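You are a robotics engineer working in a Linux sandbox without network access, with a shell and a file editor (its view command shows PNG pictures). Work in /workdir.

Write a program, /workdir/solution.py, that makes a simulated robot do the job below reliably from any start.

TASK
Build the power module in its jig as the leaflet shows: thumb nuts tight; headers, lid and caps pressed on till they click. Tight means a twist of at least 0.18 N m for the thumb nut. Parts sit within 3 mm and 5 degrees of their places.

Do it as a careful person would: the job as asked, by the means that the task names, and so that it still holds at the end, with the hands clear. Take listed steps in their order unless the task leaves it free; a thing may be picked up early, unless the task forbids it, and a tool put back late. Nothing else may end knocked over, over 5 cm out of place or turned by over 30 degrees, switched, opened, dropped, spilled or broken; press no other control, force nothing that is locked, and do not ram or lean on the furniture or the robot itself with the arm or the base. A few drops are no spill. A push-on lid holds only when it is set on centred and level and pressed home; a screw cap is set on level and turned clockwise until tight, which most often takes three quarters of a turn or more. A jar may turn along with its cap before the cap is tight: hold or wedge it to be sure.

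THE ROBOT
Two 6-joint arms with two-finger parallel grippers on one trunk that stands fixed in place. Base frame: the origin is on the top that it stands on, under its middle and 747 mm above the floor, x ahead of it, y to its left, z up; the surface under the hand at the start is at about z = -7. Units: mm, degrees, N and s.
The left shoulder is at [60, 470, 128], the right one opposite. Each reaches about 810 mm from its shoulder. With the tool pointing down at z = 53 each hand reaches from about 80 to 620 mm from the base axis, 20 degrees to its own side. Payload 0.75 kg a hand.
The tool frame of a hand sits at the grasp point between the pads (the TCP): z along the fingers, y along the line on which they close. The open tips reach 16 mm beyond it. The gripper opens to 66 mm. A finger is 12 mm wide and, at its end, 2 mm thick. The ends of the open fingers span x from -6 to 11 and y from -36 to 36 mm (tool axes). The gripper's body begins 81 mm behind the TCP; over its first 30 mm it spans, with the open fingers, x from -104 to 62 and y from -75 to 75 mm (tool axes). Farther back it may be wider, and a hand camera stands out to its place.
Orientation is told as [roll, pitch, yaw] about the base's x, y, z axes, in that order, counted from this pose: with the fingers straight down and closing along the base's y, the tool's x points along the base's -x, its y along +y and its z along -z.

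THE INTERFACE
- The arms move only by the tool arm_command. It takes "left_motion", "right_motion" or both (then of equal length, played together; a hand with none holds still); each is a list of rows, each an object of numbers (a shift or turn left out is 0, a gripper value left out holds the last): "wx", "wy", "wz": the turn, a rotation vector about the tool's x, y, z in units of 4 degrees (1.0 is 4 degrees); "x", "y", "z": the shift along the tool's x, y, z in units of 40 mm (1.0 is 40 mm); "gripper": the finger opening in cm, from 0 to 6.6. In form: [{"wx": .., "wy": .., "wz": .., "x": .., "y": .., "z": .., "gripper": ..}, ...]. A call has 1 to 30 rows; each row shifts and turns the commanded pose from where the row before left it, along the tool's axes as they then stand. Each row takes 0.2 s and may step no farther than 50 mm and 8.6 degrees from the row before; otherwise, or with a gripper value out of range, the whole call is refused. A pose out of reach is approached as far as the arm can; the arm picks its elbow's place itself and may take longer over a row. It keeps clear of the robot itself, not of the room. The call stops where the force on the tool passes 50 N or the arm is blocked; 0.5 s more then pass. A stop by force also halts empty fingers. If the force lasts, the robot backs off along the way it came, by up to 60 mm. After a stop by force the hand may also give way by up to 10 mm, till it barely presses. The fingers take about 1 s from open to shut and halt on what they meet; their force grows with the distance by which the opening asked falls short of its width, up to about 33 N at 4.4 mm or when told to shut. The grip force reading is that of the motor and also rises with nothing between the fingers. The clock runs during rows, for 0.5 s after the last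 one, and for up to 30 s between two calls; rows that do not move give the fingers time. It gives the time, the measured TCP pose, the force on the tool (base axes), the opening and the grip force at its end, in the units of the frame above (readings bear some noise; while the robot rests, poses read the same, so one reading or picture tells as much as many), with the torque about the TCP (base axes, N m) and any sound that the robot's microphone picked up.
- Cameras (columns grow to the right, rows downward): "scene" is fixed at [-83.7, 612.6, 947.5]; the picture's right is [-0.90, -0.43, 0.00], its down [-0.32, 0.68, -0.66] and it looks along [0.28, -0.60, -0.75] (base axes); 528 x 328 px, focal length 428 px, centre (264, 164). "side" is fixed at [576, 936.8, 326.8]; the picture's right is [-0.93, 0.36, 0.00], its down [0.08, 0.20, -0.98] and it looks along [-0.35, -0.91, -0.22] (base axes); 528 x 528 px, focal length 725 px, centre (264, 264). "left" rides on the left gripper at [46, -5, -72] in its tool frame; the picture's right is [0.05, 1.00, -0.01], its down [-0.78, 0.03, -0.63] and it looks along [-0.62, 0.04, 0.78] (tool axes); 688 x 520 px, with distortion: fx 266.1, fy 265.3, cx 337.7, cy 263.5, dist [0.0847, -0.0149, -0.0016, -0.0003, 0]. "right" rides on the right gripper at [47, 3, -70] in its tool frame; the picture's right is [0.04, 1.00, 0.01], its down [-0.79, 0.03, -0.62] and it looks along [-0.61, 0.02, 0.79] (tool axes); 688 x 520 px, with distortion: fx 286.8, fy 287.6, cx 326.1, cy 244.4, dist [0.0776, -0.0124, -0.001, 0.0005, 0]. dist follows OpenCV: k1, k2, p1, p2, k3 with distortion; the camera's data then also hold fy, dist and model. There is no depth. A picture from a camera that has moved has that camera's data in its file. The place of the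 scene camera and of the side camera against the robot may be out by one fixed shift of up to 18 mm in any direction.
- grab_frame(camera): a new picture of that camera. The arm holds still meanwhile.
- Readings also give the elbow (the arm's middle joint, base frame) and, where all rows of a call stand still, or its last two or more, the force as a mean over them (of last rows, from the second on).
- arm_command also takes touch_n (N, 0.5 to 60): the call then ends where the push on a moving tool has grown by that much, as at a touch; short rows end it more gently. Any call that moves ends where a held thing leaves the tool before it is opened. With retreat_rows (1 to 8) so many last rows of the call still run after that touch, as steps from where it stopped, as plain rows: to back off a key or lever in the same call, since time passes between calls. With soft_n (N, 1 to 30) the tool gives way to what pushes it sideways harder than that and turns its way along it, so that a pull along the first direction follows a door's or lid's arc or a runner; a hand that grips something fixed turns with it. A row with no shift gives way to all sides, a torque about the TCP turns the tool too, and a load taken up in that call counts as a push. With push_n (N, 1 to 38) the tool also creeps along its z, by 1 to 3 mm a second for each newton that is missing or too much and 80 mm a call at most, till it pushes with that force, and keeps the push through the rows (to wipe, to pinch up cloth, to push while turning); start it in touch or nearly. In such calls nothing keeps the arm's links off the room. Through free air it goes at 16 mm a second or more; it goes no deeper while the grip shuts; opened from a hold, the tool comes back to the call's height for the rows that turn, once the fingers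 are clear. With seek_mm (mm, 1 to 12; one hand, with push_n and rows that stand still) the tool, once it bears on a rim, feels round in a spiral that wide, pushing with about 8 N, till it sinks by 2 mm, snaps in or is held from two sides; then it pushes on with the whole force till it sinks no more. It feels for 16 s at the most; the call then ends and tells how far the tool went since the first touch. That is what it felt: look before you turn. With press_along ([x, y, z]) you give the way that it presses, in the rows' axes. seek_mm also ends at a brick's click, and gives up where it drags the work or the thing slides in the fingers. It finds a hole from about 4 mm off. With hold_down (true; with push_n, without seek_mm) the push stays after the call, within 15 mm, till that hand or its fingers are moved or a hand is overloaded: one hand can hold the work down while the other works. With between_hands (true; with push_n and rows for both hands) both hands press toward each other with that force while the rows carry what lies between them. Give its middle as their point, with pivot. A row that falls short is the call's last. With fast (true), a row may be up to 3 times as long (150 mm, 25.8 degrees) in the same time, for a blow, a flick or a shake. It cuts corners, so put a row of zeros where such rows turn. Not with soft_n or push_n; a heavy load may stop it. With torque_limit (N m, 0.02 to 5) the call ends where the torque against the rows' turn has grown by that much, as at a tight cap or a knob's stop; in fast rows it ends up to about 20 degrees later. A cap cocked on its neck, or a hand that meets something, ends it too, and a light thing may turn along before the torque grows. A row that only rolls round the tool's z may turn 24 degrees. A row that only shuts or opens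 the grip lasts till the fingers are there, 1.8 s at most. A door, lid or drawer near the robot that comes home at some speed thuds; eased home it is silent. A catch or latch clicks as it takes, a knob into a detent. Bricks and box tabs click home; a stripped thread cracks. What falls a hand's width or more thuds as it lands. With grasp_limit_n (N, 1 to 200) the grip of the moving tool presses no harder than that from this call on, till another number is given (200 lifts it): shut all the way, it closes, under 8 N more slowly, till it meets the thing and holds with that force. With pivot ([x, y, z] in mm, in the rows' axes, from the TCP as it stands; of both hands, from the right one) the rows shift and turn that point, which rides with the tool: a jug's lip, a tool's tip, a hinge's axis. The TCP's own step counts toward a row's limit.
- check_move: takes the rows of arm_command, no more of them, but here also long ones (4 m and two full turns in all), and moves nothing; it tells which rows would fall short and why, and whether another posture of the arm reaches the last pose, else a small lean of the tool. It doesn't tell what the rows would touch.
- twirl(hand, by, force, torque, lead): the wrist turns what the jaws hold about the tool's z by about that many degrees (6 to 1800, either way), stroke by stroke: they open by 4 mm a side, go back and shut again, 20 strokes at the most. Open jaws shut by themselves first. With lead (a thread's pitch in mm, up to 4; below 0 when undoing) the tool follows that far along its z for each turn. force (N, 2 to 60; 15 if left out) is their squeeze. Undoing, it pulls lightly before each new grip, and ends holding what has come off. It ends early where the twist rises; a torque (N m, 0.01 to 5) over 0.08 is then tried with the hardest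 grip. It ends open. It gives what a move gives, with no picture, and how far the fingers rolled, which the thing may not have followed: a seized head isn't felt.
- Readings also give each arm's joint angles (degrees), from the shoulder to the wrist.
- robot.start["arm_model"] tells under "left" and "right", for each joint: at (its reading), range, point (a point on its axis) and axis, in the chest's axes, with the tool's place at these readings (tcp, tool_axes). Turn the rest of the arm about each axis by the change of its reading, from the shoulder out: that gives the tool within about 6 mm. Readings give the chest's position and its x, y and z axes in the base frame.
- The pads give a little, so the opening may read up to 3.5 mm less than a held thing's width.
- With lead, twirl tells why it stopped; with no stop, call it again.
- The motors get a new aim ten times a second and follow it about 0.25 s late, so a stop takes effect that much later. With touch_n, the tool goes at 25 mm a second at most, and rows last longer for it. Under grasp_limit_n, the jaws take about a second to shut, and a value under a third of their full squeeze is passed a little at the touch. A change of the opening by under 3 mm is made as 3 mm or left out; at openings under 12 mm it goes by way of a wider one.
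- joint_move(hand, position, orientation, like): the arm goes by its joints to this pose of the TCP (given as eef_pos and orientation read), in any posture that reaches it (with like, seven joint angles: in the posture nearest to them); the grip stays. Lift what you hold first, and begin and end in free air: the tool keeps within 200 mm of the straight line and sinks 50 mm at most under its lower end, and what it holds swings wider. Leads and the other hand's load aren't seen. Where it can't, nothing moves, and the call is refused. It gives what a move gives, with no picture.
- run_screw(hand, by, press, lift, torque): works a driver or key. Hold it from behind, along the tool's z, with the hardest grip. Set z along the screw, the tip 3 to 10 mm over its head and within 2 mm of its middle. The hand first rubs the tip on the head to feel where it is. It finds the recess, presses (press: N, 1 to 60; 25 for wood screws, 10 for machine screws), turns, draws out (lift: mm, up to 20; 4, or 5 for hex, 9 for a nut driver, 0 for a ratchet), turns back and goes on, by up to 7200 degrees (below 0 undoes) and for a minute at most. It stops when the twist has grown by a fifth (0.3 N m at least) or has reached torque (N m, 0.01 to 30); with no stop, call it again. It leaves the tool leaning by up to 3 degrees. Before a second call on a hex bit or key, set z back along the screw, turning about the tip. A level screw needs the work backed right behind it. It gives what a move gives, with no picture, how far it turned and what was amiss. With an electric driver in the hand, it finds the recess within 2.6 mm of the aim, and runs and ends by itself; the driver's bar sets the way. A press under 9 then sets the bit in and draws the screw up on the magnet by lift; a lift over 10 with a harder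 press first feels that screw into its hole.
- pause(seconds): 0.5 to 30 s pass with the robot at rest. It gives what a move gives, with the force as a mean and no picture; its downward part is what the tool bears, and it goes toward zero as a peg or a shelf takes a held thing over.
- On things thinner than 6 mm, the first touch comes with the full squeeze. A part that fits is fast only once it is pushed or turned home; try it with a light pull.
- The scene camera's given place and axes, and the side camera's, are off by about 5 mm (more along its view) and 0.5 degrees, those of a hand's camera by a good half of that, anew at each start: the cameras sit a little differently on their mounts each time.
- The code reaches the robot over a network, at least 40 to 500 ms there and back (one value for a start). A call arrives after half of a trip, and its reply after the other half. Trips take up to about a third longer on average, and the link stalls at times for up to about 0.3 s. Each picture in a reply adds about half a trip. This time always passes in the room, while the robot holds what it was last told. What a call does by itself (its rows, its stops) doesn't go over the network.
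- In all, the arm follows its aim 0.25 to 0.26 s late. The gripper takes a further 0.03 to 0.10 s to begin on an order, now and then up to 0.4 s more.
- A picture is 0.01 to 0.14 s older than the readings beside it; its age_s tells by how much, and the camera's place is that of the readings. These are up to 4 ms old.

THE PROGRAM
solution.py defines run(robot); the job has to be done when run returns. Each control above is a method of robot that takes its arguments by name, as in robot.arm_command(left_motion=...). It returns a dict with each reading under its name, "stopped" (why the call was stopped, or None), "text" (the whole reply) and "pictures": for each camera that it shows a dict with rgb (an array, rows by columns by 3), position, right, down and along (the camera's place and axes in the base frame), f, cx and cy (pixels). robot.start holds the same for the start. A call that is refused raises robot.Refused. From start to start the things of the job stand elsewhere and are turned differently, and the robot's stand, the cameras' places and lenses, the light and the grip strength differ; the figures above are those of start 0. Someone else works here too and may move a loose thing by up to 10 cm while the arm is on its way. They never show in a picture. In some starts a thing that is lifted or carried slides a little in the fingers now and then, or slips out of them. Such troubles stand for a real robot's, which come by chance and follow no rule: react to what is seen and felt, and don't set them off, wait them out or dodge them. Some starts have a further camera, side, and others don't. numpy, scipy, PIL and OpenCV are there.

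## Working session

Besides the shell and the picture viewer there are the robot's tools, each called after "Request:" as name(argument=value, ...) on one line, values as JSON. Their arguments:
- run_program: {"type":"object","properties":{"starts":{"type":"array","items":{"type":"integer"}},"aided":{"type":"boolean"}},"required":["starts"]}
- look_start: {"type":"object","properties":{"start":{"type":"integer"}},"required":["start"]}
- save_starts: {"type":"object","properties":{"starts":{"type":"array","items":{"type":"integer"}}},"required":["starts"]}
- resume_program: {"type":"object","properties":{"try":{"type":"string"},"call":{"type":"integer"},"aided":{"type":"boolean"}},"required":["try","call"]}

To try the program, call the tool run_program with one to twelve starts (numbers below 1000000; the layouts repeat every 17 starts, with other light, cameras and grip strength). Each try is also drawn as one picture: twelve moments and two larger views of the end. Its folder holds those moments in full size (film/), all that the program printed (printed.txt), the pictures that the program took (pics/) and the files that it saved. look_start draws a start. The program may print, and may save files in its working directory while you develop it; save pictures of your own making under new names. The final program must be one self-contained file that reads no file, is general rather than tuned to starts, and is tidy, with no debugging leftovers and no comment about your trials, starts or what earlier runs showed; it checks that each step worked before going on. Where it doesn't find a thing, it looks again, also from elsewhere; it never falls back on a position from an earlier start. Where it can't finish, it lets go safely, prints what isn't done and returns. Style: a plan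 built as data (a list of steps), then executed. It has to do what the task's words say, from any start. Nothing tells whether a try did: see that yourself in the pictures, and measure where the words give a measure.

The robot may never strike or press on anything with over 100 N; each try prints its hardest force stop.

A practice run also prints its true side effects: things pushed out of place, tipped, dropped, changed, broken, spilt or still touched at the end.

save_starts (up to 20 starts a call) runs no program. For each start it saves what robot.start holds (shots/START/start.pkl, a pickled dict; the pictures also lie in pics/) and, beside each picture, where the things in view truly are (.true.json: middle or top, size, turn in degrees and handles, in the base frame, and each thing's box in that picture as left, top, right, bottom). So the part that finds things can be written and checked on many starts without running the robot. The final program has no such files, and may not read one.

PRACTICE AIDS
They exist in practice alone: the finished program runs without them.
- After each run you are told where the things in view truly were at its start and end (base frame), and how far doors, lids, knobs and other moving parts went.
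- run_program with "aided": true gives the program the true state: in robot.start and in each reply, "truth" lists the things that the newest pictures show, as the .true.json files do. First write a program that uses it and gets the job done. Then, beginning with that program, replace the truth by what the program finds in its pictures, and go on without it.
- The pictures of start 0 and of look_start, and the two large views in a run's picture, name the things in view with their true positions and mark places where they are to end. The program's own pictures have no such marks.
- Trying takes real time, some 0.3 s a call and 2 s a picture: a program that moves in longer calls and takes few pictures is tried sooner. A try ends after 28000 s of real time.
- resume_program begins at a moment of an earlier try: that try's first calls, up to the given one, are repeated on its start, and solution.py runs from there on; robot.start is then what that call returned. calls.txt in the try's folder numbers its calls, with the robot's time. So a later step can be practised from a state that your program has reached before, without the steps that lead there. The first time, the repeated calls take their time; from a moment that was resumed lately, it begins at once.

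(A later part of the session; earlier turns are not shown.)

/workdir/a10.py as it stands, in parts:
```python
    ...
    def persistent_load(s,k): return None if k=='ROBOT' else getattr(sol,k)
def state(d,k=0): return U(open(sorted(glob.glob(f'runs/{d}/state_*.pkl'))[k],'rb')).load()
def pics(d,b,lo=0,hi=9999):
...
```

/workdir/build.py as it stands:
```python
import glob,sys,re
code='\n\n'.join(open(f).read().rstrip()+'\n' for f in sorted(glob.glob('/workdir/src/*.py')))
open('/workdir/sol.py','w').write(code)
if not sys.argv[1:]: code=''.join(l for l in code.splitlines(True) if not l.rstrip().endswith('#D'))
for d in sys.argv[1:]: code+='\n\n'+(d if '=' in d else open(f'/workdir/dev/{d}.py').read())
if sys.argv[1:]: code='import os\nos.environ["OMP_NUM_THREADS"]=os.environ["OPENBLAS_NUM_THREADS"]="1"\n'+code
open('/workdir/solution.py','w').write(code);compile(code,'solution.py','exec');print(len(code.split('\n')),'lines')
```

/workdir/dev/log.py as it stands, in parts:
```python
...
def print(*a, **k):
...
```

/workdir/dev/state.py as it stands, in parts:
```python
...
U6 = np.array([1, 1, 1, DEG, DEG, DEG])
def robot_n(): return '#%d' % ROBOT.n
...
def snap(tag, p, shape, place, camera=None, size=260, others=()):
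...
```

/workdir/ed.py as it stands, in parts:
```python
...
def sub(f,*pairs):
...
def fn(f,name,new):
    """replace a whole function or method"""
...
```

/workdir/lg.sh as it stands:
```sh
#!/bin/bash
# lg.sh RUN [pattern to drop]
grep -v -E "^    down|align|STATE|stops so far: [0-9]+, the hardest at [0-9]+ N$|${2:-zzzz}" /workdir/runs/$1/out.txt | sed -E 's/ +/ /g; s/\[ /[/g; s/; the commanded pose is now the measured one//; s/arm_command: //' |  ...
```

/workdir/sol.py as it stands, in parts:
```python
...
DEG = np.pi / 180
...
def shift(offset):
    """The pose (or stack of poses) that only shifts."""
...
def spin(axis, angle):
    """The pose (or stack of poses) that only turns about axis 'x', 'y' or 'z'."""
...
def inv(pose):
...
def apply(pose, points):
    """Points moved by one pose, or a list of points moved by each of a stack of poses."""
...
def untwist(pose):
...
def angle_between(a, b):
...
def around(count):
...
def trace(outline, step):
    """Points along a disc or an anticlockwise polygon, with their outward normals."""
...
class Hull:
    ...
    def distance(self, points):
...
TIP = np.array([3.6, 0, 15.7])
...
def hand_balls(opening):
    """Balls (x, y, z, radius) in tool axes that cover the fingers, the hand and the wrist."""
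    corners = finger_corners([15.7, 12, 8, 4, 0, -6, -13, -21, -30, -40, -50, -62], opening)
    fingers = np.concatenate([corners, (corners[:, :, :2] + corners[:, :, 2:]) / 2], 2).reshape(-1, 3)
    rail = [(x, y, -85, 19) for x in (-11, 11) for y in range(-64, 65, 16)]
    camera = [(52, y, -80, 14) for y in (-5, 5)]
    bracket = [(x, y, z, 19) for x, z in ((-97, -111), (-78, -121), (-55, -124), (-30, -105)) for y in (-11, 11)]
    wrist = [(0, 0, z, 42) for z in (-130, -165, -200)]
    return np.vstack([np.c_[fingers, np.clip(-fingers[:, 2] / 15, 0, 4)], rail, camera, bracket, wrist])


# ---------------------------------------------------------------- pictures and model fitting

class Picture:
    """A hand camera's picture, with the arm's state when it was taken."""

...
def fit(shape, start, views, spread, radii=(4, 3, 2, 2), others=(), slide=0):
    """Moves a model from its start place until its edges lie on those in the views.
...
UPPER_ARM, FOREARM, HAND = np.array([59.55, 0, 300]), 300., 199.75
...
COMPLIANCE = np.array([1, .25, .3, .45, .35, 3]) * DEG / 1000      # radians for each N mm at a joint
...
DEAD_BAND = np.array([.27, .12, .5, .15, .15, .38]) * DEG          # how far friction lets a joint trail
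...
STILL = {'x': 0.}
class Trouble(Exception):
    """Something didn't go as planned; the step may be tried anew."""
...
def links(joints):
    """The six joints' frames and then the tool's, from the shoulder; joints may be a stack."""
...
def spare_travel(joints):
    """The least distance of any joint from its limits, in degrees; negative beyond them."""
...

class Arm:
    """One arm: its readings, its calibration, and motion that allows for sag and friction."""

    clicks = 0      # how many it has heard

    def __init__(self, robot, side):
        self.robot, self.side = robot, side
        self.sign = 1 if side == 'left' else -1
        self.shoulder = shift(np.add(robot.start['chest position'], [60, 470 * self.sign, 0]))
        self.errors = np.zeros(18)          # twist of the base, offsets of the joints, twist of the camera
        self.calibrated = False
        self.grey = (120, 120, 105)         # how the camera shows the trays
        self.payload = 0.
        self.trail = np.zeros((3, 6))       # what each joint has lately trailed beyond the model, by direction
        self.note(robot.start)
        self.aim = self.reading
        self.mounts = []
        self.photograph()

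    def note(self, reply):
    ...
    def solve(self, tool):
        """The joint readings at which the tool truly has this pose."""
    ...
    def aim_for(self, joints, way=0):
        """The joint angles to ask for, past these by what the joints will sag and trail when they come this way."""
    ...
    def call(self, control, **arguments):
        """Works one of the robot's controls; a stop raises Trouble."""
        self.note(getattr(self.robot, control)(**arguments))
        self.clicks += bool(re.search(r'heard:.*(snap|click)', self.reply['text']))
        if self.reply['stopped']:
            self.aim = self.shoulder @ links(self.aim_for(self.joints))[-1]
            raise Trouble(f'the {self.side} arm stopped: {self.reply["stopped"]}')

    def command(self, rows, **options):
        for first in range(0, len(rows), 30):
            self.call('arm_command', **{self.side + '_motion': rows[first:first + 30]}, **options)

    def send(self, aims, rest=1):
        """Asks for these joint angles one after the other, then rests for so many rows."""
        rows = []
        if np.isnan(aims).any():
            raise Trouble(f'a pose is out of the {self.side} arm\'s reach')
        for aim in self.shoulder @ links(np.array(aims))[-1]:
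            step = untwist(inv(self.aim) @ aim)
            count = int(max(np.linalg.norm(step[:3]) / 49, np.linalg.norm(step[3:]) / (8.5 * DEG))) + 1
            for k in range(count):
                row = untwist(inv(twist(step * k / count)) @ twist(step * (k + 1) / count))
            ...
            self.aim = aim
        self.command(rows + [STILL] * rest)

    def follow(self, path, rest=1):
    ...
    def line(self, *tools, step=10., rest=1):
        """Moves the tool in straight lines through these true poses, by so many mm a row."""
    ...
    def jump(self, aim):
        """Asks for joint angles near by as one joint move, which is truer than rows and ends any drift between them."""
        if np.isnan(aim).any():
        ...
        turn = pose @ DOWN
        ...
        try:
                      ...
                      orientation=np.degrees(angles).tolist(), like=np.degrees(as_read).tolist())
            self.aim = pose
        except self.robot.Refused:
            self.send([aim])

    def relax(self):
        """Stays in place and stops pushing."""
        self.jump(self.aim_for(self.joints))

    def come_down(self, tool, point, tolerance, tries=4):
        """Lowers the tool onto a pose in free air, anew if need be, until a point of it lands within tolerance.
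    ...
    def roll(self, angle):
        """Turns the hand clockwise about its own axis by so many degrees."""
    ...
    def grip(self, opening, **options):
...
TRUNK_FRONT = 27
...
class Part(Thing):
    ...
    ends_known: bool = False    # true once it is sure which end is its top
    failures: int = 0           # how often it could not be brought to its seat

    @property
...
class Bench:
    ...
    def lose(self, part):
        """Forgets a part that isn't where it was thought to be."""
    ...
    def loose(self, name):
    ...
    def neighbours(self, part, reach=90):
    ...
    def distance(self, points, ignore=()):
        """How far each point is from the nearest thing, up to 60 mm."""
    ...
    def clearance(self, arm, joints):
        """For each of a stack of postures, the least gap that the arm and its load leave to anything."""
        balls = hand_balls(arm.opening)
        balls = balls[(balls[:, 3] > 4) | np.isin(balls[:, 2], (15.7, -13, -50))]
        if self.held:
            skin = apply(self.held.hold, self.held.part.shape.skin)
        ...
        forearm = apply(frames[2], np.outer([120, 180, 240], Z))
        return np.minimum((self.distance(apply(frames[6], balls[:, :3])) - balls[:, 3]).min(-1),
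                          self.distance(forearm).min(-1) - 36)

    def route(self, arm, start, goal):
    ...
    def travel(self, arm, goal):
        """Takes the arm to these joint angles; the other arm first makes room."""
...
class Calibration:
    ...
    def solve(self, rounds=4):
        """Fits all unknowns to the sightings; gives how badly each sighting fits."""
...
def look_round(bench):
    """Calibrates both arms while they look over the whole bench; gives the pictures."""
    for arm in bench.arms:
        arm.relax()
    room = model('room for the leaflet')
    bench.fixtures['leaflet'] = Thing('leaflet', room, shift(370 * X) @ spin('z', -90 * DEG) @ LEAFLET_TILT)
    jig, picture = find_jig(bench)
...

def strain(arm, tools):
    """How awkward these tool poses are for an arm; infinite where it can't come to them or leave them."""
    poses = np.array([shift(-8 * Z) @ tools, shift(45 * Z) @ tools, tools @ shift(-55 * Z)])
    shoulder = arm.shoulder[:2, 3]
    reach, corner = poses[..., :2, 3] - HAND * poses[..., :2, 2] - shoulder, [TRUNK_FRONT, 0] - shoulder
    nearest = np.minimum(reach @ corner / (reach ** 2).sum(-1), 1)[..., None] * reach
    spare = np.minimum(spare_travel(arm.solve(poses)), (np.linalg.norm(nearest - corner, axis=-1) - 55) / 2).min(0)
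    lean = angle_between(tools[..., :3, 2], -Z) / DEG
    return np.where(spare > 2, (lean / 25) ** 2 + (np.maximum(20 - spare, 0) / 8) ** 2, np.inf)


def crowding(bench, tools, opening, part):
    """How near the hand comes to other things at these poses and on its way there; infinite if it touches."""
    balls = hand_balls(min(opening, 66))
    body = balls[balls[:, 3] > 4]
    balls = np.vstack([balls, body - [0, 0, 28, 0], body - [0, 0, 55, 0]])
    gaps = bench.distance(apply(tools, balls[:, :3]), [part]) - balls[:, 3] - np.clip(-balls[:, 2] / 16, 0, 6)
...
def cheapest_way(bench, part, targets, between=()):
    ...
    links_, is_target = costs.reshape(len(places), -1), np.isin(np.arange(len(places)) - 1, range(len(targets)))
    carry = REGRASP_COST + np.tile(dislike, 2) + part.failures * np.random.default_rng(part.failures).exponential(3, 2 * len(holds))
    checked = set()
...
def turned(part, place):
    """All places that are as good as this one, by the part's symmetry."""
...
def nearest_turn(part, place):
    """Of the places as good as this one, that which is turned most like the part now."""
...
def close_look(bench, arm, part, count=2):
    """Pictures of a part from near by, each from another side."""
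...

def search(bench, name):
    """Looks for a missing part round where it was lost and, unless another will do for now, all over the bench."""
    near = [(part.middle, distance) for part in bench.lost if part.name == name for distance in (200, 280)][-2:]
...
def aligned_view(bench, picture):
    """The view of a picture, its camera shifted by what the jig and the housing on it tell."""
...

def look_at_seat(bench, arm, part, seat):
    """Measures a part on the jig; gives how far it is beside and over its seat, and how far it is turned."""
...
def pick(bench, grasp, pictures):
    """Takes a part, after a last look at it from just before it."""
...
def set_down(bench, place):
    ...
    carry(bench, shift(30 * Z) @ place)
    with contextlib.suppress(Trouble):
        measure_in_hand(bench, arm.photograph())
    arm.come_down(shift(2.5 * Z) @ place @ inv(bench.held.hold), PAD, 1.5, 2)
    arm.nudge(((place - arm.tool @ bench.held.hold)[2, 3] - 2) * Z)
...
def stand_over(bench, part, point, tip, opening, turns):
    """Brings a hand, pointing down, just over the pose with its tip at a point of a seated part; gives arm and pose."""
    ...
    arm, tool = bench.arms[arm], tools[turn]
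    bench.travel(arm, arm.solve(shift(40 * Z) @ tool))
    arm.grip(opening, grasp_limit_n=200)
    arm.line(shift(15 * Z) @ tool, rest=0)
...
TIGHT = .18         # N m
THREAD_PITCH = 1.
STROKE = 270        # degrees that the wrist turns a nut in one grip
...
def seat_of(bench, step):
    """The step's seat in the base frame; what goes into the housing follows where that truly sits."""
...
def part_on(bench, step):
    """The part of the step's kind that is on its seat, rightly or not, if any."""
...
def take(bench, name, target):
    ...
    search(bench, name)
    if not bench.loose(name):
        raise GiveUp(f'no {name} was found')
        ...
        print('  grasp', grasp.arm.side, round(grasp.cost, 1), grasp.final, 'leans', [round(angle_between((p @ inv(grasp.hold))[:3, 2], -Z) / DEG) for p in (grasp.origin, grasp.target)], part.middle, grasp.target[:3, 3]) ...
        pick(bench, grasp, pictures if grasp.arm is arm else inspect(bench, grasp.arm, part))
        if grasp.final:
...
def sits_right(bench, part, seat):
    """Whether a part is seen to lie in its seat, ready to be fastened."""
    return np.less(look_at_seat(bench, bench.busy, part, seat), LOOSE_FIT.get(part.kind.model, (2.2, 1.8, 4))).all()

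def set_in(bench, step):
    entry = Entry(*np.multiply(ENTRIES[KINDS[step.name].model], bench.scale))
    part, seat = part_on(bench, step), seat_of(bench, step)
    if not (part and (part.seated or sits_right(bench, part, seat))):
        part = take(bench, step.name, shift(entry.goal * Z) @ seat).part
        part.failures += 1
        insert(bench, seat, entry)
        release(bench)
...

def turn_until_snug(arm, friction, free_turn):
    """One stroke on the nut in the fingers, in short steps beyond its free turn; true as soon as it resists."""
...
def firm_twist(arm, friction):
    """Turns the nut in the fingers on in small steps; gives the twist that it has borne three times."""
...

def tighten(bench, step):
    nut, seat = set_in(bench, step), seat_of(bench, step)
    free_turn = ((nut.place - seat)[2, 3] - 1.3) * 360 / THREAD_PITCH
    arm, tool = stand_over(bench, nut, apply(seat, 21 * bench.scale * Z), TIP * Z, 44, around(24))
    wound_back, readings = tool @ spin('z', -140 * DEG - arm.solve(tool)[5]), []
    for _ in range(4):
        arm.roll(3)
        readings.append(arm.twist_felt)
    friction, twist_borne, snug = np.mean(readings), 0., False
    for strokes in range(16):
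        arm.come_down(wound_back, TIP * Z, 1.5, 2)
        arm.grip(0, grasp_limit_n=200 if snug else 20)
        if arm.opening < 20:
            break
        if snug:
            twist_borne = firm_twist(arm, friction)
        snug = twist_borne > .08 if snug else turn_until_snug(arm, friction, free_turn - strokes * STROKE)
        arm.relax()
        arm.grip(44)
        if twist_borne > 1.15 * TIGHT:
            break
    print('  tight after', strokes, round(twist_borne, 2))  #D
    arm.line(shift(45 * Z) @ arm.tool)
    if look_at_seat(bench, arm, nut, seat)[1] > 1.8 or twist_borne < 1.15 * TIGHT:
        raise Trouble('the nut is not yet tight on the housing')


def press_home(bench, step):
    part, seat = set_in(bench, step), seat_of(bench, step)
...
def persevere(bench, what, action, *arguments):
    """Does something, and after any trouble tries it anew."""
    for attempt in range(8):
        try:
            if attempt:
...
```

```bash
cd /workdir && cp -r src src_bak_0700 && cat ed.py && cat > /tmp/e1.py <<'EOF'
from ed import *
sub(20, '''    return np.vstack([np.c_[fingers, np.clip(-fingers[:, 2] / 15, 0, 4)], rail, camera, bracket, wrist])
''', '''    return np.vstack([np.c_[fingers, np.clip(-fingers[:, 2] / 15, 0, 4)], rail, camera, bracket, wrist])


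def coarse_hand_balls(opening):
    balls = hand_balls(opening)
    return balls[(balls[:, 3] > 4) | np.isin(balls[:, 2], (15.7, -13, -50))]
''')
sub(40, '''class Arm:
''', '''def own_gap(joints, opening):
    """How far the hand is from the zones round its own base and upper arm that the robot keeps it out of."""
    frames, balls = links(np.nan_to_num(joints)), coarse_hand_balls(opening)
    gaps = [np.maximum(np.hypot(at[..., 0], at[..., 1]) - radius, at[..., 2] - top) - balls[:, 3]
            for at, radius, top in ((apply(frames[6], balls[:, :3]), 105, -40),
                                    (apply(inv(frames[1]) @ frames[6], balls[:, :3]), 40, 250))]
    return np.minimum(*gaps).min(-1)


class Arm:
''',
'''        self.note(robot.start)
''', '''        self.tried = []                     # the tool poses that it has worked in during this step
        self.note(robot.start)
''',
'''        if self.reply['stopped']:
            self.aim = self.shoulder @ links(self.aim_for(self.joints))[-1]
            raise Trouble(f'the {self.side} arm stopped: {self.reply["stopped"]}')

    def command(self, rows, **options):
        for first in range(0, len(rows), 30):
            self.call('arm_command', **{self.side + '_motion': rows[first:first + 30]}, **options)
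''', '''        fell_short = 'out of reach' in self.reply['text']
        if self.reply['stopped'] or fell_short:
            self.aim = self.shoulder @ links(self.aim_for(self.joints))[-1]
        if self.reply['stopped']:
            raise Trouble(f'the {self.side} arm stopped: {self.reply["stopped"]}')
        return not fell_short

    def command(self, rows, **options):
        return all([self.call('arm_command', **{self.side + '_motion': rows[first:first + 30]}, **options)
                    for first in range(0, len(rows), 30)])
''',
'''"""Works one of the robot's controls; a stop raises Trouble."""''', '''"""Works one of the robot's controls; false if a row fell short, and a stop raises Trouble."""''',
'''        self.command(rows + [STILL] * rest)
''', '''        if not self.command(rows + [STILL] * rest):
            self.jump(aims[-1])
''',
'''            self.aim = pose
        except self.robot.Refused:
            self.send([aim])
''', '''        except self.robot.Refused as refusal:
            raise Trouble(f'the {self.side} arm was refused a move: {refusal}') from None
        self.aim = pose
''',
'''        self.jump(self.aim_for(self.joints))
''', '''        with contextlib.suppress(Trouble):
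            self.jump(self.aim_for(self.joints))
''')
sub(60, '''        balls = hand_balls(arm.opening)
        balls = balls[(balls[:, 3] > 4) | np.isin(balls[:, 2], (15.7, -13, -50))]
''', '''        balls = coarse_hand_balls(arm.opening)
''',
'''        return np.minimum((self.distance(apply(frames[6], balls[:, :3])) - balls[:, 3]).min(-1),
                          self.distance(forearm).min(-1) - 36)
''', '''        return np.min([(self.distance(apply(frames[6], balls[:, :3])) - balls[:, 3]).min(-1),
                       self.distance(forearm).min(-1) - 36, own_gap(joints, arm.opening)], 0)
''')
sub(50, '''    failures: int = 0           # how often it could not be brought to its seat
''', '')
fn(80, 'strain', '''def strain(arm, tools):
    """How awkward these tool poses are for an arm; infinite where it can't come to them or leave them."""
    poses = np.array([shift(-8 * Z) @ tools, shift(45 * Z) @ tools, tools @ shift(-55 * Z)])
    joints, shoulder = arm.solve(poses), arm.shoulder[:2, 3]
    reach, corner = poses[..., :2, 3] - HAND * poses[..., :2, 2] - shoulder, [TRUNK_FRONT, 0] - shoulder
    nearest = np.minimum(reach @ corner / (reach ** 2).sum(-1), 1)[..., None] * reach
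    spare = np.minimum(spare_travel(joints), (np.linalg.norm(nearest - corner, axis=-1) - 55) / 2).min(0)
    folded = (spare > 2) & (joints[0, :, 2] > 130 * DEG)
    spare[folded] = np.minimum(spare[folded], own_gap(joints[:, folded], 36).min(0) - 6)
    lean = angle_between(tools[:, :3, 2], -Z) / DEG
    cost = (lean / 25) ** 2 + (np.maximum(20 - spare, 0) / 8) ** 2
    for tried in arm.tried:
        change = inv(tried) @ tools
        cost += (np.linalg.norm(change[:, :3, 3], axis=1) < 40) * (.5 + 2 * np.exp(4 * (np.trace(change, 0, 1, 2) - 4)))
    return np.where(spare > 2, cost, np.inf)
''')
sub(80, ''' + part.failures * np.random.default_rng(part.failures).exponential(3, 2 * len(holds))''', '')
sub(90, '''        part.failures += 1
''', '', '''        pick(bench, grasp, pictures if''', '''        grasp.arm.tried += [place @ inv(grasp.hold) for place in (grasp.origin, grasp.target)]
        pick(bench, grasp, pictures if''',
'''    for attempt in range(8):
''', '''    for arm in bench.arms:
        arm.tried = []
    for attempt in range(8):
''', '''"""Does something, and after any trouble tries it anew."""''', '''"""Does something, and after any trouble tries it anew, with the hand posed otherwise."""''')
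sub(85, '''    bench.travel(arm, arm.solve(shift(40 * Z) @ tool))
''', '''    arm.tried.append(tool)
    bench.travel(arm, arm.solve(shift(40 * Z) @ tool))
''')
EOF
PYTHONPATH=. python3 /tmp/e1.py && python3 build.py log state main "DEV.update(tries=4)" && cat a30.py
```

```text
import glob
def sub(f,*pairs):
    p=glob.glob(f'/workdir/src/{f}_*.py')[0];s=open(p).read()
    for a,b in zip(pairs[::2],pairs[1::2]):
        assert s.count(a)==1,(s.count(a),a)
        s=s.replace(a,b)
    open(p,'w').write(s)
def fn(f,name,new):
    """replace a whole function or method"""
    import re
    p=glob.glob(f'/workdir/src/{f}_*.py')[0];L=open(p).read().split('\n')
    i=[k for k,l in enumerate(L) if re.match(rf'\s*def {name}\(',l)];assert len(i)==1,name;i=i[0];ind=len(L[i])-len(L[i].lstrip())
    j=next((k for k in range(i+1,len(L)) if L[k].strip() and len(L[k])-len(L[k].lstrip())<=ind),len(L))
    while not L[j-1].strip(): j-=1
    L[i:j]=new.strip('\n').split('\n');open(p,'w').write('\n'.join(L))
2077 lines
"""grasp choice for every part in its step's state"""
from a10 import *
for d in [d[5:] for a in sys.argv[1:] for d in sorted(glob.glob(f'runs/{a}'))]:
    if not glob.glob(f'runs/{d}/state_*'): continue
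    b,h,k=state(d,0);out=[];t0=time.time()
    if b.missing():
        import a23;discover(b,a23.pics(d,b,4,int(sorted(glob.glob(f'runs/{d}/state_*.pkl'))[0][-8:-4])))
    for step in make_plan(h):
        if step.action is not set_in: continue
        seat=seat_of(b,step);tg=shift(ENTRIES[KINDS[step.name].model][1]*b.scale*Z)@seat
        part=min(b.loose(step.name),key=lambda p:np.linalg.norm(p.middle-tg[:3,3]))
        g=choose_grasp(b,part,tg);out.append(step.name[:3]+(':NONE' if not g else ':%.0f%s'%(g.cost,'' if g.final else '*')))
        part.place,part.seated=seat,True
    print(d,'%.0fs'%(time.time()-t0),*out)
```

```bash
cd /workdir && sed -i 's/^def state(d,k=0)/Arm.tried=[]\ndef state(d,k=0)/' a10.py && (python3 a30.py '022_start*' > /tmp/o1 2>&1 & python3 a30.py '019_start*' > /tmp/o2 2>&1; wait; cat /tmp/o1 /tmp/o2 | grep -v "^  spot")
```

```text
022_start19 18s pla:4 hou:4 nut:14* nut:11 sub:4 sub:4 sub:4 blu:24* gre:17* yel:16* lid:4 cap:4 cap:4 cap:4
022_start20 11s pla:4 hou:5 nut:13 nut:13 sub:4 sub:4 sub:4 blu:17* gre:20* yel:9 lid:5 cap:5 cap:5 cap:4
022_start21 23s pla:4 hou:6 nut:15* nut:11 sub:4 sub:4 sub:4 blu:21* gre:19* yel:17* lid:5 cap:4 cap:5 cap:4
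022_start22 16s pla:4 hou:4 nut:12 nut:10 sub:4 sub:4 sub:4 blu:16* yel:22* gre:17* lid:5 cap:5 cap:5 cap:5
022_start25 14s pla:4 hou:4 nut:11 nut:13 sub:4 sub:6 sub:4 blu:16* gre:17* yel:16* lid:5 cap:5 cap:4 cap:4
022_start26 22s pla:4 hou:5 nut:13 nut:14 sub:4 sub:4 sub:4 blu:17* gre:21* yel:21* lid:4 cap:13 cap:5 cap:4
022_start27 12s pla:4 hou:5 nut:11 nut:14* sub:5 sub:4 sub:4 blu:15 gre:17* yel:16* lid:5 cap:5 cap:4 cap:5
022_start30 9s pla:4 hou:4 nut:11 nut:11 sub:5 sub:5 sub:4 blu:17* gre:16* yel:16* lid:4 cap:5 cap:5 cap:4
022_start33 12s pla:5 hou:4 nut:11 nut:10 sub:4 sub:5 sub:5 blu:12 gre:19* yel:20* lid:5 cap:5 cap:4 cap:5
Traceback (most recent call last):
  File "/workdir/a30.py", line 11, in <module>
    part=min(b.loose(step.name),key=lambda p:np.linalg.norm(p.middle-tg[:3,3]))
ValueError: min() iterable argument is empty
019_start10 12s pla:4 hou:5 nut:11 nut:14* sub:5 sub:4 sub:4 blu:15 gre:17* yel:16* lid:5 cap:5 cap:5 cap:4
019_start11 13s pla:4 hou:4 nut:11 nut:14* sub:4 sub:4 sub:4 blu:18* yel:10 gre:22* lid:4 cap:5 cap:5 cap:5
019_start12 13s pla:4 hou:4 nut:12 nut:11 sub:5 sub:4 sub:4 blu:15 gre:12 yel:19* lid:4 cap:4 cap:5 cap:4
019_start13 9s pla:4 hou:4 nut:11 nut:11 sub:5 sub:5 sub:5 blu:17* gre:16* yel:17* lid:4 cap:5 cap:5 cap:4
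019_start14 13s pla:4 hou:4 nut:11 nut:14* sub:4 sub:4 sub:4 blu:13 gre:18* yel:16* lid:4 cap:4 cap:5 cap:4
019_start15 21s pla:4 hou:4 nut:11 nut:14* sub:4 sub:4 sub:4 blu:21* gre:16* yel:15 lid:6 cap:5 cap:4 cap:4
019_start16 14s pla:5 hou:4 nut:12 nut:10 sub:4 sub:5 sub:5 blu:12 gre:19* yel:20* lid:5 cap:5 cap:5 cap:5
019_start17 24s pla:4 hou:4 nut:14* nut:12 sub:4 sub:4 sub:11* blu:16* gre:18* yel:21* lid:5 cap:5 cap:7 cap:6
019_start18 19s pla:4 hou:4 nut:11 nut:14* sub:4 sub:5 sub:4 blu:21* gre:16* yel:17* lid:4 cap:4 cap:5 cap:4
019_start7 21s pla:4 hou:4 nut:11 nut:13 sub:4 sub:5 sub:4 blu:18* gre:20* yel:18* lid:4 cap:4 cap:5 cap:9
019_start9 19s pla:4 hou:5 nut:11 nut:13 sub:4 sub:4 sub:4 blu:17* gre:17* yel:17* lid:4 cap:12 cap:4 cap:4
```

```bash
cd /workdir && ./lg.sh 022_start20 | awk '/== 5 tighten/,/== 6/' ; echo; ./lg.sh 022_start26 | awk '/== 4 set/,/== 8/' | cut -c1-150
```

```text
== 5 tighten the nut (72, 0, 10)
 snug #373 0.11 beyond free -871
 twists #399 [0.08 0.05 -0.01 0.07 0.04 0.08 0.07 0.05 0.05 0.03 0.05 0.08 0.07 0.09 0.07 0.04 0.05 0.05 0.08 0.11 0.02] 0.05
 twists #425 [0.09 0.05 0.1 0.04 0.07 0.08 0.08 0.1 0.09 0.06 0. 0.06 0.04 0.07 0.09 0.06 0.09 0.09 0.08 0.03 0.09] 0.05
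 twists #451 [0.07 0.02 0.04 0.01 0.06 0.09 0.1 0.03 0.02 0.01 0.13 0.02 0.1 0.06 0.06 0.08 0.04 0.08 0.06 0.02 0.03] 0.05
 twists #477 [0.1 0.05 0.07 0.01 0.05 -0.01 0.1 0. 0.05 0.08 0.05 0.1 0.02 0.09 0.01 0.01 0. 0.06 0.01 0.04 0.04] 0.05
 twists #503 [0.09 0.09 0.05 0.08 0.08 0.07 0.08 0.11 0.11 0.05 0.14 0.06 0.13 0.11 0.11 0.07 0.1 0.07 0.11 0.12 0.1 ] 0.05
 twists #529 [0.04 0.07 0.07 0.06 0.08 0.07 0.1 0.1 0.08 0.14 0.08 0.08 0.11 0.11 0.12 0.09 0.02 0.07 0.11 0.11 0.09] 0.05
 twists #555 [0.11 0.06 0.06 0.09 0.11 0.03 0.13 0.08 0.09 0.07 0.09 0.09 0.06 0.07 0.09 0.09 0.06 0.12 0.09 0.08 0.11] 0.05
 twists #581 [0.06 0.04 0.07 0.04 0.04 0.04 0.04 0.04 0.09 0.04 0.06 0.05 0.04 0.09 0.08 0.1 0.09 0.05 0.08 0.03 0.08] 0.05
 twists #607 [0.08 0.06 0.1 0.09 0.09 0.1 0.08 0.13 0.1 0.06 0.08 0.06 0.09 0.09 0.1 0.09 0.08 0.06 0.07 0.08 -0.01] 0.05
 twists #633 [0.09 0.06 -0.01 0.11 0.01 0.08 0.07 0.02 0.11 0.13 0.09 0.1 0.05 0.12 0.07 0.08 0.03 0.09 -0.03 0. 0.12] 0.05
 twists #659 [0.08 0.08 0.05 0.09 0.06 0.06 0.07 0.09 0.05 0.13 0.08 0.11 0.11 0.1 0.13 0.1 0.1 0.1 0.1 0.1 0.07] 0.05
 twists #685 [0.1 -0.03 0.03 0.04 -0.01 -0. 0.03 0.03 0.09 0.01 0.09 0.05 0.1 0.02 0.05 0.03 0.06 0.02 0.04 0.09 0.05] 0.05
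 twists #711 [0.01 0.09 -0.01 0.04 0.07 0.04 0.06 0.04 0.01 0.1 0.01 0.04 0.02 0.11 -0.02 0.01 0.1 0.01 0. 0.05 0.01] 0.05
 tight after 15 0.1
 seat nut #719 0.65 253 [-0.08 0.13 2.71 -0.11 0.51 -0. ]
tighten the nut: the nut is not yet tight on the housing
RES #719 tighten the nut the nut is not yet tight on the housing
 snug #777 0.22 beyond free 550
 twists #786 [0.23 0.32 0.34 0.43] 0.07
 tight after 4 0.32
 seat nut #794 0.64 255 [0.04 0.08 -0.33 -0.67 0.42 -0. ]
== 6 set in the substrate (-34.5, 6.5, 4)

== 4 set in the nut (72, 0, 10)
 inspect nut #329 0.67 2 [0.33 -0.02 0.58 0.15 0.7 -0. ]
 grasp right 13.2 True leans [33, 60] [245.6 -333.18 9.07] [280.57 -44.7 29.09]
 last look #331 0.72 [0.89 0.52 0.02 -0.14 -0.86 -0.01]
 gripped #338 24.0 of 25.2 31.7 [-0.8 2.77 0.46 -0.58 0.03 0.55]
 in hand #342 0.72 83 [0.9 -0.38 -2.02] [0.13 -0.42 -0.2 ]
 at #349 [-0.61 0.74 9.55 0.28 0.34 -0.37] [0.3, 1.9, 5.1] 2.2
 at #350 [-1.01 -0. 5.22 -0.13 0.46 -0.32] [-5.1, -0.4, 5.9] 2.9
 seat nut #358 0.62 272 [-0.3 0.09 4.46 -0.83 0.25 0. ]
== 5 tighten the nut (72, 0, 10)
 snug #442 0.21 beyond free 663
 twists #451 [0.29 0.29 0.25 0.29] 0.08
 tight after 7 0.29
 seat nut #459 0.41 250 [-0.83 -0.42 0.01 -2.18 -0.1 -0. ]
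tighten the nut: the nut is not on its seat
RES #459 tighten the nut the nut is not on its seat
 spot warm [280.86 -42.08 0.6 ] nut 0.4
 spot warm [280.53 -41.57 0.6 ] nut 0.54
 inspect nut #474 0.69 2 [0.2 -0.45 2.49 -1.32 -3.19 -0.39]
 grasp right 4.2 True leans [7, 8] [280.19 -42.98 39.83] [280.57 -44.7 29.09]
 last look #476 0.61 [-0.32 0.4 -0.87 0.71 -0.18 0.02]
 gripped #481 24.0 of 25.2 31.7 [0.04 0.21 0.48 -0. -0.1 -0.19]
 #482 stopped in row 6 (right hand): the held thing left the tool
tighten the nut: the right arm stopped: stopped in row 6 (right hand): the held thing left the tool
RES #482 tighten the nut the right arm stopped: stopped in row 6 (right hand): the held thing left the tool; the co
 spot warm [280.43 -42.61 0.6 ] nut 0.45
 spot warm [280.88 -42.5 0.6 ] nut 0.39
 spot warm [300.85 -60.16 0.6 ] nut 0.63
 inspect nut #497 0.61 2 [0.56 -0.63 2.55 -2.67 -4.01 -0.14]
 grasp right 4.2 True leans [7, 8] [280.12 -42.49 39.5 ] [280.57 -44.7 29.09]
 last look #499 0.26 [0.93 -0.35 -2.23 -1.26 -2.36 -0.04]
tighten the nut: the nut seems to have been moved
RES #499 tighten the nut the nut seems to have been moved
 seat nut #504 0.61 254 [-1.01 0.13 -0.33 -1.31 -0.5 -0. ]
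 snug #515 0.16 beyond free 608
 twists #533 [0.31 0.25 0.29 0.25 0.25 0.23 0.21 0.1 0.21 0.22 0.23 0.24 0.3 ] 0.09
 tight after 1 0.29
 seat nut #541 0.61 253 [-1.99 0.87 -0.34 -0.49 -0.6 -0. ]
== 6 set in the substrate (-34.5, 6.5, 4)
 inspect substrate #545 0.86 2 [-0.54 0.52 1.15 0.12 0.16 -0.02]
 grasp right 4.2 True leans [8, 8] [256.83 -194.38 14.31] [275.12 57.11 17.82]
 last look #547 0.91 [0.36 0.29 -0.64 -0.02 -0.05 0.46]
 gripped #554 10.0 of 11.3 31.7 [0.71 1.17 2.09 -0.51 0.08 -0.08]
 in hand #557 0.88 94 [0.21 -0.44 -0.43] [0.2 0.41 -0.27]
 at #566 [-0.29 0.08 13.22 -0.06 -0.14 -0.27] [-0.2, 3.0, 3.8] 0.4
 at #567 [-0.31 0.11 7.53 -0.09 -0.24 -0.31] [0.8, 2.9, 3.5] -0.3
 at #568 [-0.1 0.02 3.03 -0.08 -0.25 -0.36] [0.0, 2.8, 3.3] 0.2
 at #569 [0.05 0.05 -0.39 -0.05 -0.16 -0.41] [1.0, 3.9, 5.6] 1.3
 seat substrate #577 0.78 68 [0.52 0.24 0.53 0.08 -0.28 -0.13]
== 7 set in the substrate (0.0, 6.5, 4)
 inspect substrate #581 0.88 2 [-0.51 -0.61 0.54 -0.15 0.11 -0.17]
 grasp right 4.2 True leans [8, 8] [322.31 -233.25 13.51] [279.01 24.4 17.82]
 last look #583 0.95 [-0.15 0.62 -0.16 0.21 0.02 0.21]
 gripped #588 10.0 of 11.3 31.7 [-0.14 0.24 0.55 -0.11 -0.11 -0.09]
 in hand #592 0.82 64 [-0.2 -0.45 -0.3 ] [-0.01 0.76 -0.07]
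 at #601 [-0.43 0.82 13.96 0.04 0.27 0.06] [2.0, 2.5, 4.7] 0.3
 at #602 [-2. 1.23 13.53 0.23 0.74 -0.02] [3.7, 8.9, 12.9] 4.9
 in hand #605 0.89 65 [0.17 0.01 -0.18] [0.05 0.98 0.07]
 at #608 [-0.13 0.64 14.34 0.07 0. -0.27] [2.3, 4.0, 6.0] 1.3
 at #609 [-1.63 1.12 14.32 0.2 0.39 -0.34] [3.3, 9.3, 12.1] 6.3
 in hand #612 0.86 65 [0. -0. 0.] [-0. 0. -0.]
 at #615 [-0.43 1.3 14.8 -0.07 0.36 0.11] [0.5, 2.8, 4.3] 1.9
 at #616 [-1.28 1.74 14.51 -0.02 0.81 0.03] [3.7, 8.7, 12.6] 6.6
 in hand #619 0.87 68 [0.09 0.01 -0.09] [-0.01 1.16 -0.05]
 at #626 [0.12 -0.2 13.67 -0.12 -0. -0.08] [0.5, 2.5, 2.9] -0.3
 at #627 [-0.08 -0.73 9.12 -0.23 0.19 -0.06] [0.5, 2.6, 2.5] 0.1
 at #628 [-0.34 -0.64 4.8 -0.17 0.27 -0.12] [0.3, 3.7, 3.3] 0.8
 at #629 [-0.38 -0.81 -0.11 -0.17 0.26 -0.27] [0.0, 2.7, 3.2] 0.9
 seat substrate #637 0.71 72 [-1.5 -0.62 2.06 -0.28 0.39 -0.14]
set in the substrate: the substrate does not sit right
RES #637 set in the substrate the substrate does not sit right
 seat substrate #644 0.63 68 [0.24 1.45 -0.28 1.84 -1.32 -0.02]
== 8 set in the substrate (34.5, 6.5, 4)
```

```bash
cd /workdir; grep -h "twists\|snug" runs/022_start{19,21,22,25,26,27,30,33,34,35}/out.txt | sed -E 's/ +/ /g' | cut -c1-150 | paste - - 
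```

```text
 snug #299 0.17 beyond free 531	 twists #307 [0.28 0.31 0.36] 0.08
 snug #481 0.3 beyond free 433	 twists #489 [0.31 0.32 0.37] 0.1
 snug #298 0.17 beyond free 667	 twists #310 [0.16 0.19 0.25 0.27 0.32 0.35 0.38] 0.09
 snug #483 0.55 beyond free 630	 twists #491 [0.48 0.55 0.56] 0.09
 snug #381 0.3 beyond free 647	 twists #389 [0.45 0.46 0.52] 0.1
 snug #513 0.33 beyond free 644	 twists #521 [0.42 0.45 0.49] 0.1
 snug #306 0.17 beyond free 574	 twists #316 [0.23 0.21 0.27 0.3 0.31] 0.11
 snug #442 0.21 beyond free 663	 twists #451 [0.29 0.29 0.25 0.29] 0.08
 snug #515 0.16 beyond free 608	 twists #533 [0.31 0.25 0.29 0.25 0.25 0.23 0.21 0.1 0.21 0.22 0.23 0.24 0.3 ] 0.09
 snug #286 0.39 beyond free 1063	 twists #294 [0.43 0.54 0.54] 0.11
 snug #439 0.19 beyond free 594	 twists #448 [0.24 0.3 0.3 0.35] 0.11
 snug #303 0.38 beyond free 833	 twists #311 [0.31 0.32 0.49] 0.11
 snug #458 0.12 beyond free 483	 twists #472 [0.09 0.07 0.14 0.13 0.18 0.24 0.29 0.34 0.33] 0.1
 snug #300 0.23 beyond free 827	 twists #309 [0.3 0.24 0.32 0.3 ] 0.08
 snug #451 0.24 beyond free 649	 twists #461 [0.24 0.26 0.3 0.31 0.38] 0.11
 snug #345 0.25 beyond free 665	 twists #354 [0.24 0.3 0.33 0.33] 0.11
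 snug #478 0.24 beyond free 747	 twists #486 [0.36 0.38 0.45] 0.1
 snug #291 0.53 beyond free 888	 twists #299 [0.39 0.57 0.61] 0.1
 snug #452 0.23 beyond free 478	 twists #463 [0.16 0.25 0.28 0.26 0.34 0.34] 0.09
```

```bash
cd /workdir && cat > /tmp/e1.py <<'EOF'
from ed import *
fn(90, 'turn_until_snug', '''def wrist_friction(idle_twists):
    """What the wrist reads while it turns against nothing; rather too much than too little."""
    return max(np.median(idle_twists), .7 * DEAD_BAND[5] / COMPLIANCE[5] / 1000)


def turn_until_snug(arm, idle_twists, free_turn):
    """One stroke on the nut in the fingers, in short steps beyond its free turn; true as soon as it resists."""
    turned_by = 0
    while turned_by < STROKE:
        angle = 90 if turned_by + 90 < free_turn else 22.5
        arm.roll(angle)
        turned_by += angle
        if arm.twist_felt > wrist_friction(idle_twists) + .1:
            print('    snug', robot_n(), round(arm.twist_felt - wrist_friction(idle_twists), 2), 'beyond free', round(turned_by - free_turn))  #D
            return True
        idle_twists.append(arm.twist_felt)
    return False
''')
fn(90, 'tighten', '''def tighten(bench, step):
    nut, seat = set_in(bench, step), seat_of(bench, step)
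    free_turn = ((nut.place - seat)[2, 3] - 1.3) * 360 / THREAD_PITCH
    arm, tool = stand_over(bench, nut, apply(seat, 21 * bench.scale * Z), TIP * Z, 44, around(24))
    wound_back, idle_twists = tool @ spin('z', -140 * DEG - arm.solve(tool)[5]), []
    for _ in range(5):
        arm.roll(3)
        idle_twists.append(arm.twist_felt)
    snug, borne, tight = False, [], False
    for strokes in range(16):
        arm.come_down(wound_back, TIP * Z, 1.5, 2)
        arm.grip(0, grasp_limit_n=200 if snug else 20)
        if arm.opening < 20:
            raise Trouble('the fingers missed the nut')
        if snug:
            borne.append(firm_twist(arm, wrist_friction(idle_twists)))
            snug, tight = borne[-1] > .13, borne[-1] > 1.45 * TIGHT or sum(np.greater(borne, 1.2 * TIGHT)) > 2
        else:
            snug = turn_until_snug(arm, idle_twists, free_turn - strokes * STROKE)
        arm.relax()
        arm.grip(44)
        if tight:
            break
    print('  tight after', strokes, np.array(borne))  #D
    arm.line(shift(45 * Z) @ arm.tool)
    if look_at_seat(bench, nut, seat)[1] > 1.8 or not tight:
        raise Trouble('the nut is not yet tight on the housing')
''')
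sub(90, 'look_at_seat(bench, bench.busy, part, seat)', 'look_at_seat(bench, part, seat)', 'look_at_seat(bench, arm, part, seat)', 'look_at_seat(bench, part, seat)',
'''    search(bench, name)
    if not bench.loose(name):''', '''    if not bench.loose(name):''',
'''    part, seat = part_on(bench, step), seat_of(bench, step)
    if not (part''', '''    if not part_on(bench, step):
        search(bench, step.name)
    part, seat = part_on(bench, step), seat_of(bench, step)
    if not (part''')
fn(82, 'look_at_seat', '''def look_at_seat(bench, part, seat):
    """Measures a part on the jig; gives how far it is beside and over its seat, and how far it is turned."""
    starts = [part.place] + [shift(height * Z) @ nearest_turn(part, seat) for height in (0, 3, 6)]
    for arm in sorted(bench.arms, key=lambda arm: arm is not bench.busy):
        views = [aligned_view(bench, picture) for picture in close_look(bench, arm, part)]
        found = max((fit(part.shape, start, views, (2, 2, 4, 4, 4, 3), (6, 4, 3, 2, 2), bench.neighbours(part)) for start in starts),
                    key=lambda found: found.score * found.count / (found.count + 10))
        for view in views: snap('seat%.2f' % found.score, view.picture, part.shape, found.place, view.camera, others=bench.neighbours(part))  #D
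        if found.score > .42:
            part.place = found.place
            off = untwist(inv(nearest_turn(part, seat)) @ part.place)
            print('  seat', part.name, robot_n(), round(found.score, 2), found.count, off / U6)  #D
            return np.linalg.norm(off[:2]), off[2], np.linalg.norm(off[3:]) / DEG
    bench.lose(part)
    raise Trouble(f'the {part.name} is not on its seat')
''')
EOF
PYTHONPATH=. python3 /tmp/e1.py && python3 build.py log state main "DEV.update(tries=4)" && cat a32.py && python3 st.py 022 | cut -c1-200 | head -40
```

```text
2087 lines
"""replay the calibration from scratch"""
from a10 import *
log=[];sol.print=lambda *a:log.append(a)
def replay(d,verbose=False):
    rb=Fake('runs/'+d);b=Bench(rb);c=None
    b.fixtures['leaflet'] = Thing('leaflet', model('room for the leaflet'), shift(370 * X) @ spin('z', -90 * DEG) @ LEAFLET_TILT)
    seen={'left':0,'right':0}
    for n in list(rb.png)[2:]:
        p=pic_at(rb,b,n)
        if c is None:
            best=max([f for f in jig_fits(b,p) if f.count>130],key=lambda f:f.score,default=None)
            if best and best.score>.88: c=Calibration(b,best.place);c.add(p)
            continue
        seen[p.arm.side]+=1
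        if seen['right']>18: break
        k=len(c.sightings);db=c.doubt(p,'jig');c.add(p)
        if verbose: print(n,p.arm.side[0],'%.1f'%db,[s.name[0] for s in c.sightings[k:]],[round(m) for m,s in zip(c.misfits,c.sightings) if s.picture.arm is p.arm],p.arm.errors[6:12]/DEG,p.arm.errors[12:15])
    c.finish();return b,c
_s=Calibration.solve
def solve(self,*a): self.misfits=_s(self,*a);return self.misfits
Calibration.solve=solve
def tips(b):
    J=b.fixtures['jig'].place;t,l=grid(around(6),[0,45*DEG]);return [a.solve(J@shift([0,0,40])@spin('z',t)@spin('y',l)@DOWN) for a in b.arms]
def diff(b,b2): return [np.nanmax(np.linalg.norm((inv(b.fixtures['jig'].place)@a.tool_at(q)-inv(b2.fixtures['jig'].place)@a2.tool_at(q))[:,:3,3],axis=1)).round(2) for a,a2,q in zip(b.arms,b2.arms,tips(b))]
if __name__=='__main__':
  import copy
  for d in [d[5:] for a in sys.argv[1:] for d in sorted(glob.glob(f'runs/{a}'))]:
    t0=time.time();b,c=replay(d,len(sys.argv)==2 and '*' not in sys.argv[1]);t=time.time()-t0;m=c.misfits
    for a in b.arms: a.robot=None
    b0=copy.deepcopy(b)
    for _ in range(3): c.finish()
    print(d,'%.0fs'%t,len(m),'med %.1f bad %d'%(np.median(m),(m>25).sum()),'-> med %.1f bad %d'%(np.median(c.misfits),(c.misfits>25).sum()),'moved',*diff(b,b0),'%.4f'%b.scale)
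cap       at       30 [ 0.01  0.36  1.21  0.06  0.03 -0.    0.  ] sd [0.46 0.47 0.71 0.14 0.19 0.24] z 0.21 2.65 sc 0.0
cap       press    30 [ 0.09  0.17  0.1  -0.04 -0.04  0.    0.78] sd [0.28 0.26 0.2  0.23 0.18 0.  ] z -0.37 0.38 sc 0.73
cap       set      30 [ 0.04  0.14  1.22 -0.07 -0.07  0.    0.79] sd [0.36 0.47 0.3  0.23 0.23 0.  ] z 0.48 1.87 sc 0.73
header    at       30 [-0.07  0.12  1.   -0.04  0.01 -0.05  0.  ] sd [0.33 0.38 0.36 0.15 0.2  0.23] z 0.56 2.06 sc 0.0
header    press    30 [-0.01 -0.03  0.03 -0.08 -0.12 -0.04  0.83] sd [0.25 0.41 0.22 1.04 0.54 0.9 ] z -0.38 0.46 sc 0.76
header    set      30 [-0.02  0.43  1.19  0.29 -0.11 -0.11  0.83] sd [0.35 0.65 0.2  1.1  0.45 1.03] z 0.82 1.74 sc 0.75
housing   at       11 [ 0.44  0.2   0.45  0.09 -0.07  0.05  0.  ] sd [0.52 0.14 0.51 0.23 0.19 0.17] z -0.18 1.35 sc 0.0
housing   set      11 [ 0.39  0.19  0.02 -0.1  -0.02  0.    0.95] sd [0.26 0.22 0.39 0.12 0.35 0.12] z -0.16 1.03 sc 0.91
lid       at       10 [-0.08 -0.42 10.76  0.09 -0.01  0.04  0.  ] sd [0.44 0.35 1.92 0.09 0.15 0.22] z 8.67 15.83 sc 0.0
lid       press    10 [ 0.01  0.07  0.03 -0.35 -0.01  0.    0.89] sd [0.03 0.1  0.12 0.13 0.07 0.71] z -0.15 0.22 sc 0.8
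lid       set      10 [-0.08  0.05  1.33 -0.22  0.09 -0.03  0.89] sd [0.2  0.18 0.27 0.2  0.08 0.73] z 0.64 1.72 sc 0.82
nut       at       20 [-0.24  0.07  5.58  0.03  0.12 -0.08  0.  ] sd [0.61 0.22 0.76 0.16 0.16 0.23] z 4.44 7.16 sc 0.0
nut       set      20 [ 0.11  0.1   4.89  0.28 -0.55  0.    0.65] sd [0.34 0.35 0.85 0.68 0.59 0.  ] z 3.47 6.83 sc 0.6
nut       tighten  22 [ 0.06  0.08 -0.14  0.24 -0.26  0.    0.64] sd [0.51 0.44 0.67 0.86 0.54 0.  ] z -0.55 2.71 sc 0.56
plate     at       11 [-0.21 -0.11  0.08 -0.05 -0.01  0.07  0.  ] sd [0.57 0.31 0.52 0.15 0.11 0.09] z -0.76 1.41 sc 0.0
plate     set      11 [ 0.01  0.03 -0.09  0.01 -0.03 -0.01  0.93] sd [0.33 0.22 0.15 0.17 0.06 0.1 ] z -0.34 0.29 sc 0.9
substrate at       31 [-0.12  0.14  0.49 -0.03  0.05  0.07  0.  ] sd [0.37 0.37 0.26 0.12 0.18 0.26] z -0.39 0.79 sc 0.0
substrate set      31 [-0.22  0.17  0.58 -0.28 -0.03 -0.02  0.8 ] sd [0.46 0.45 0.44 0.55 0.39 0.16] z -0.28 2.06 sc 0.63
```

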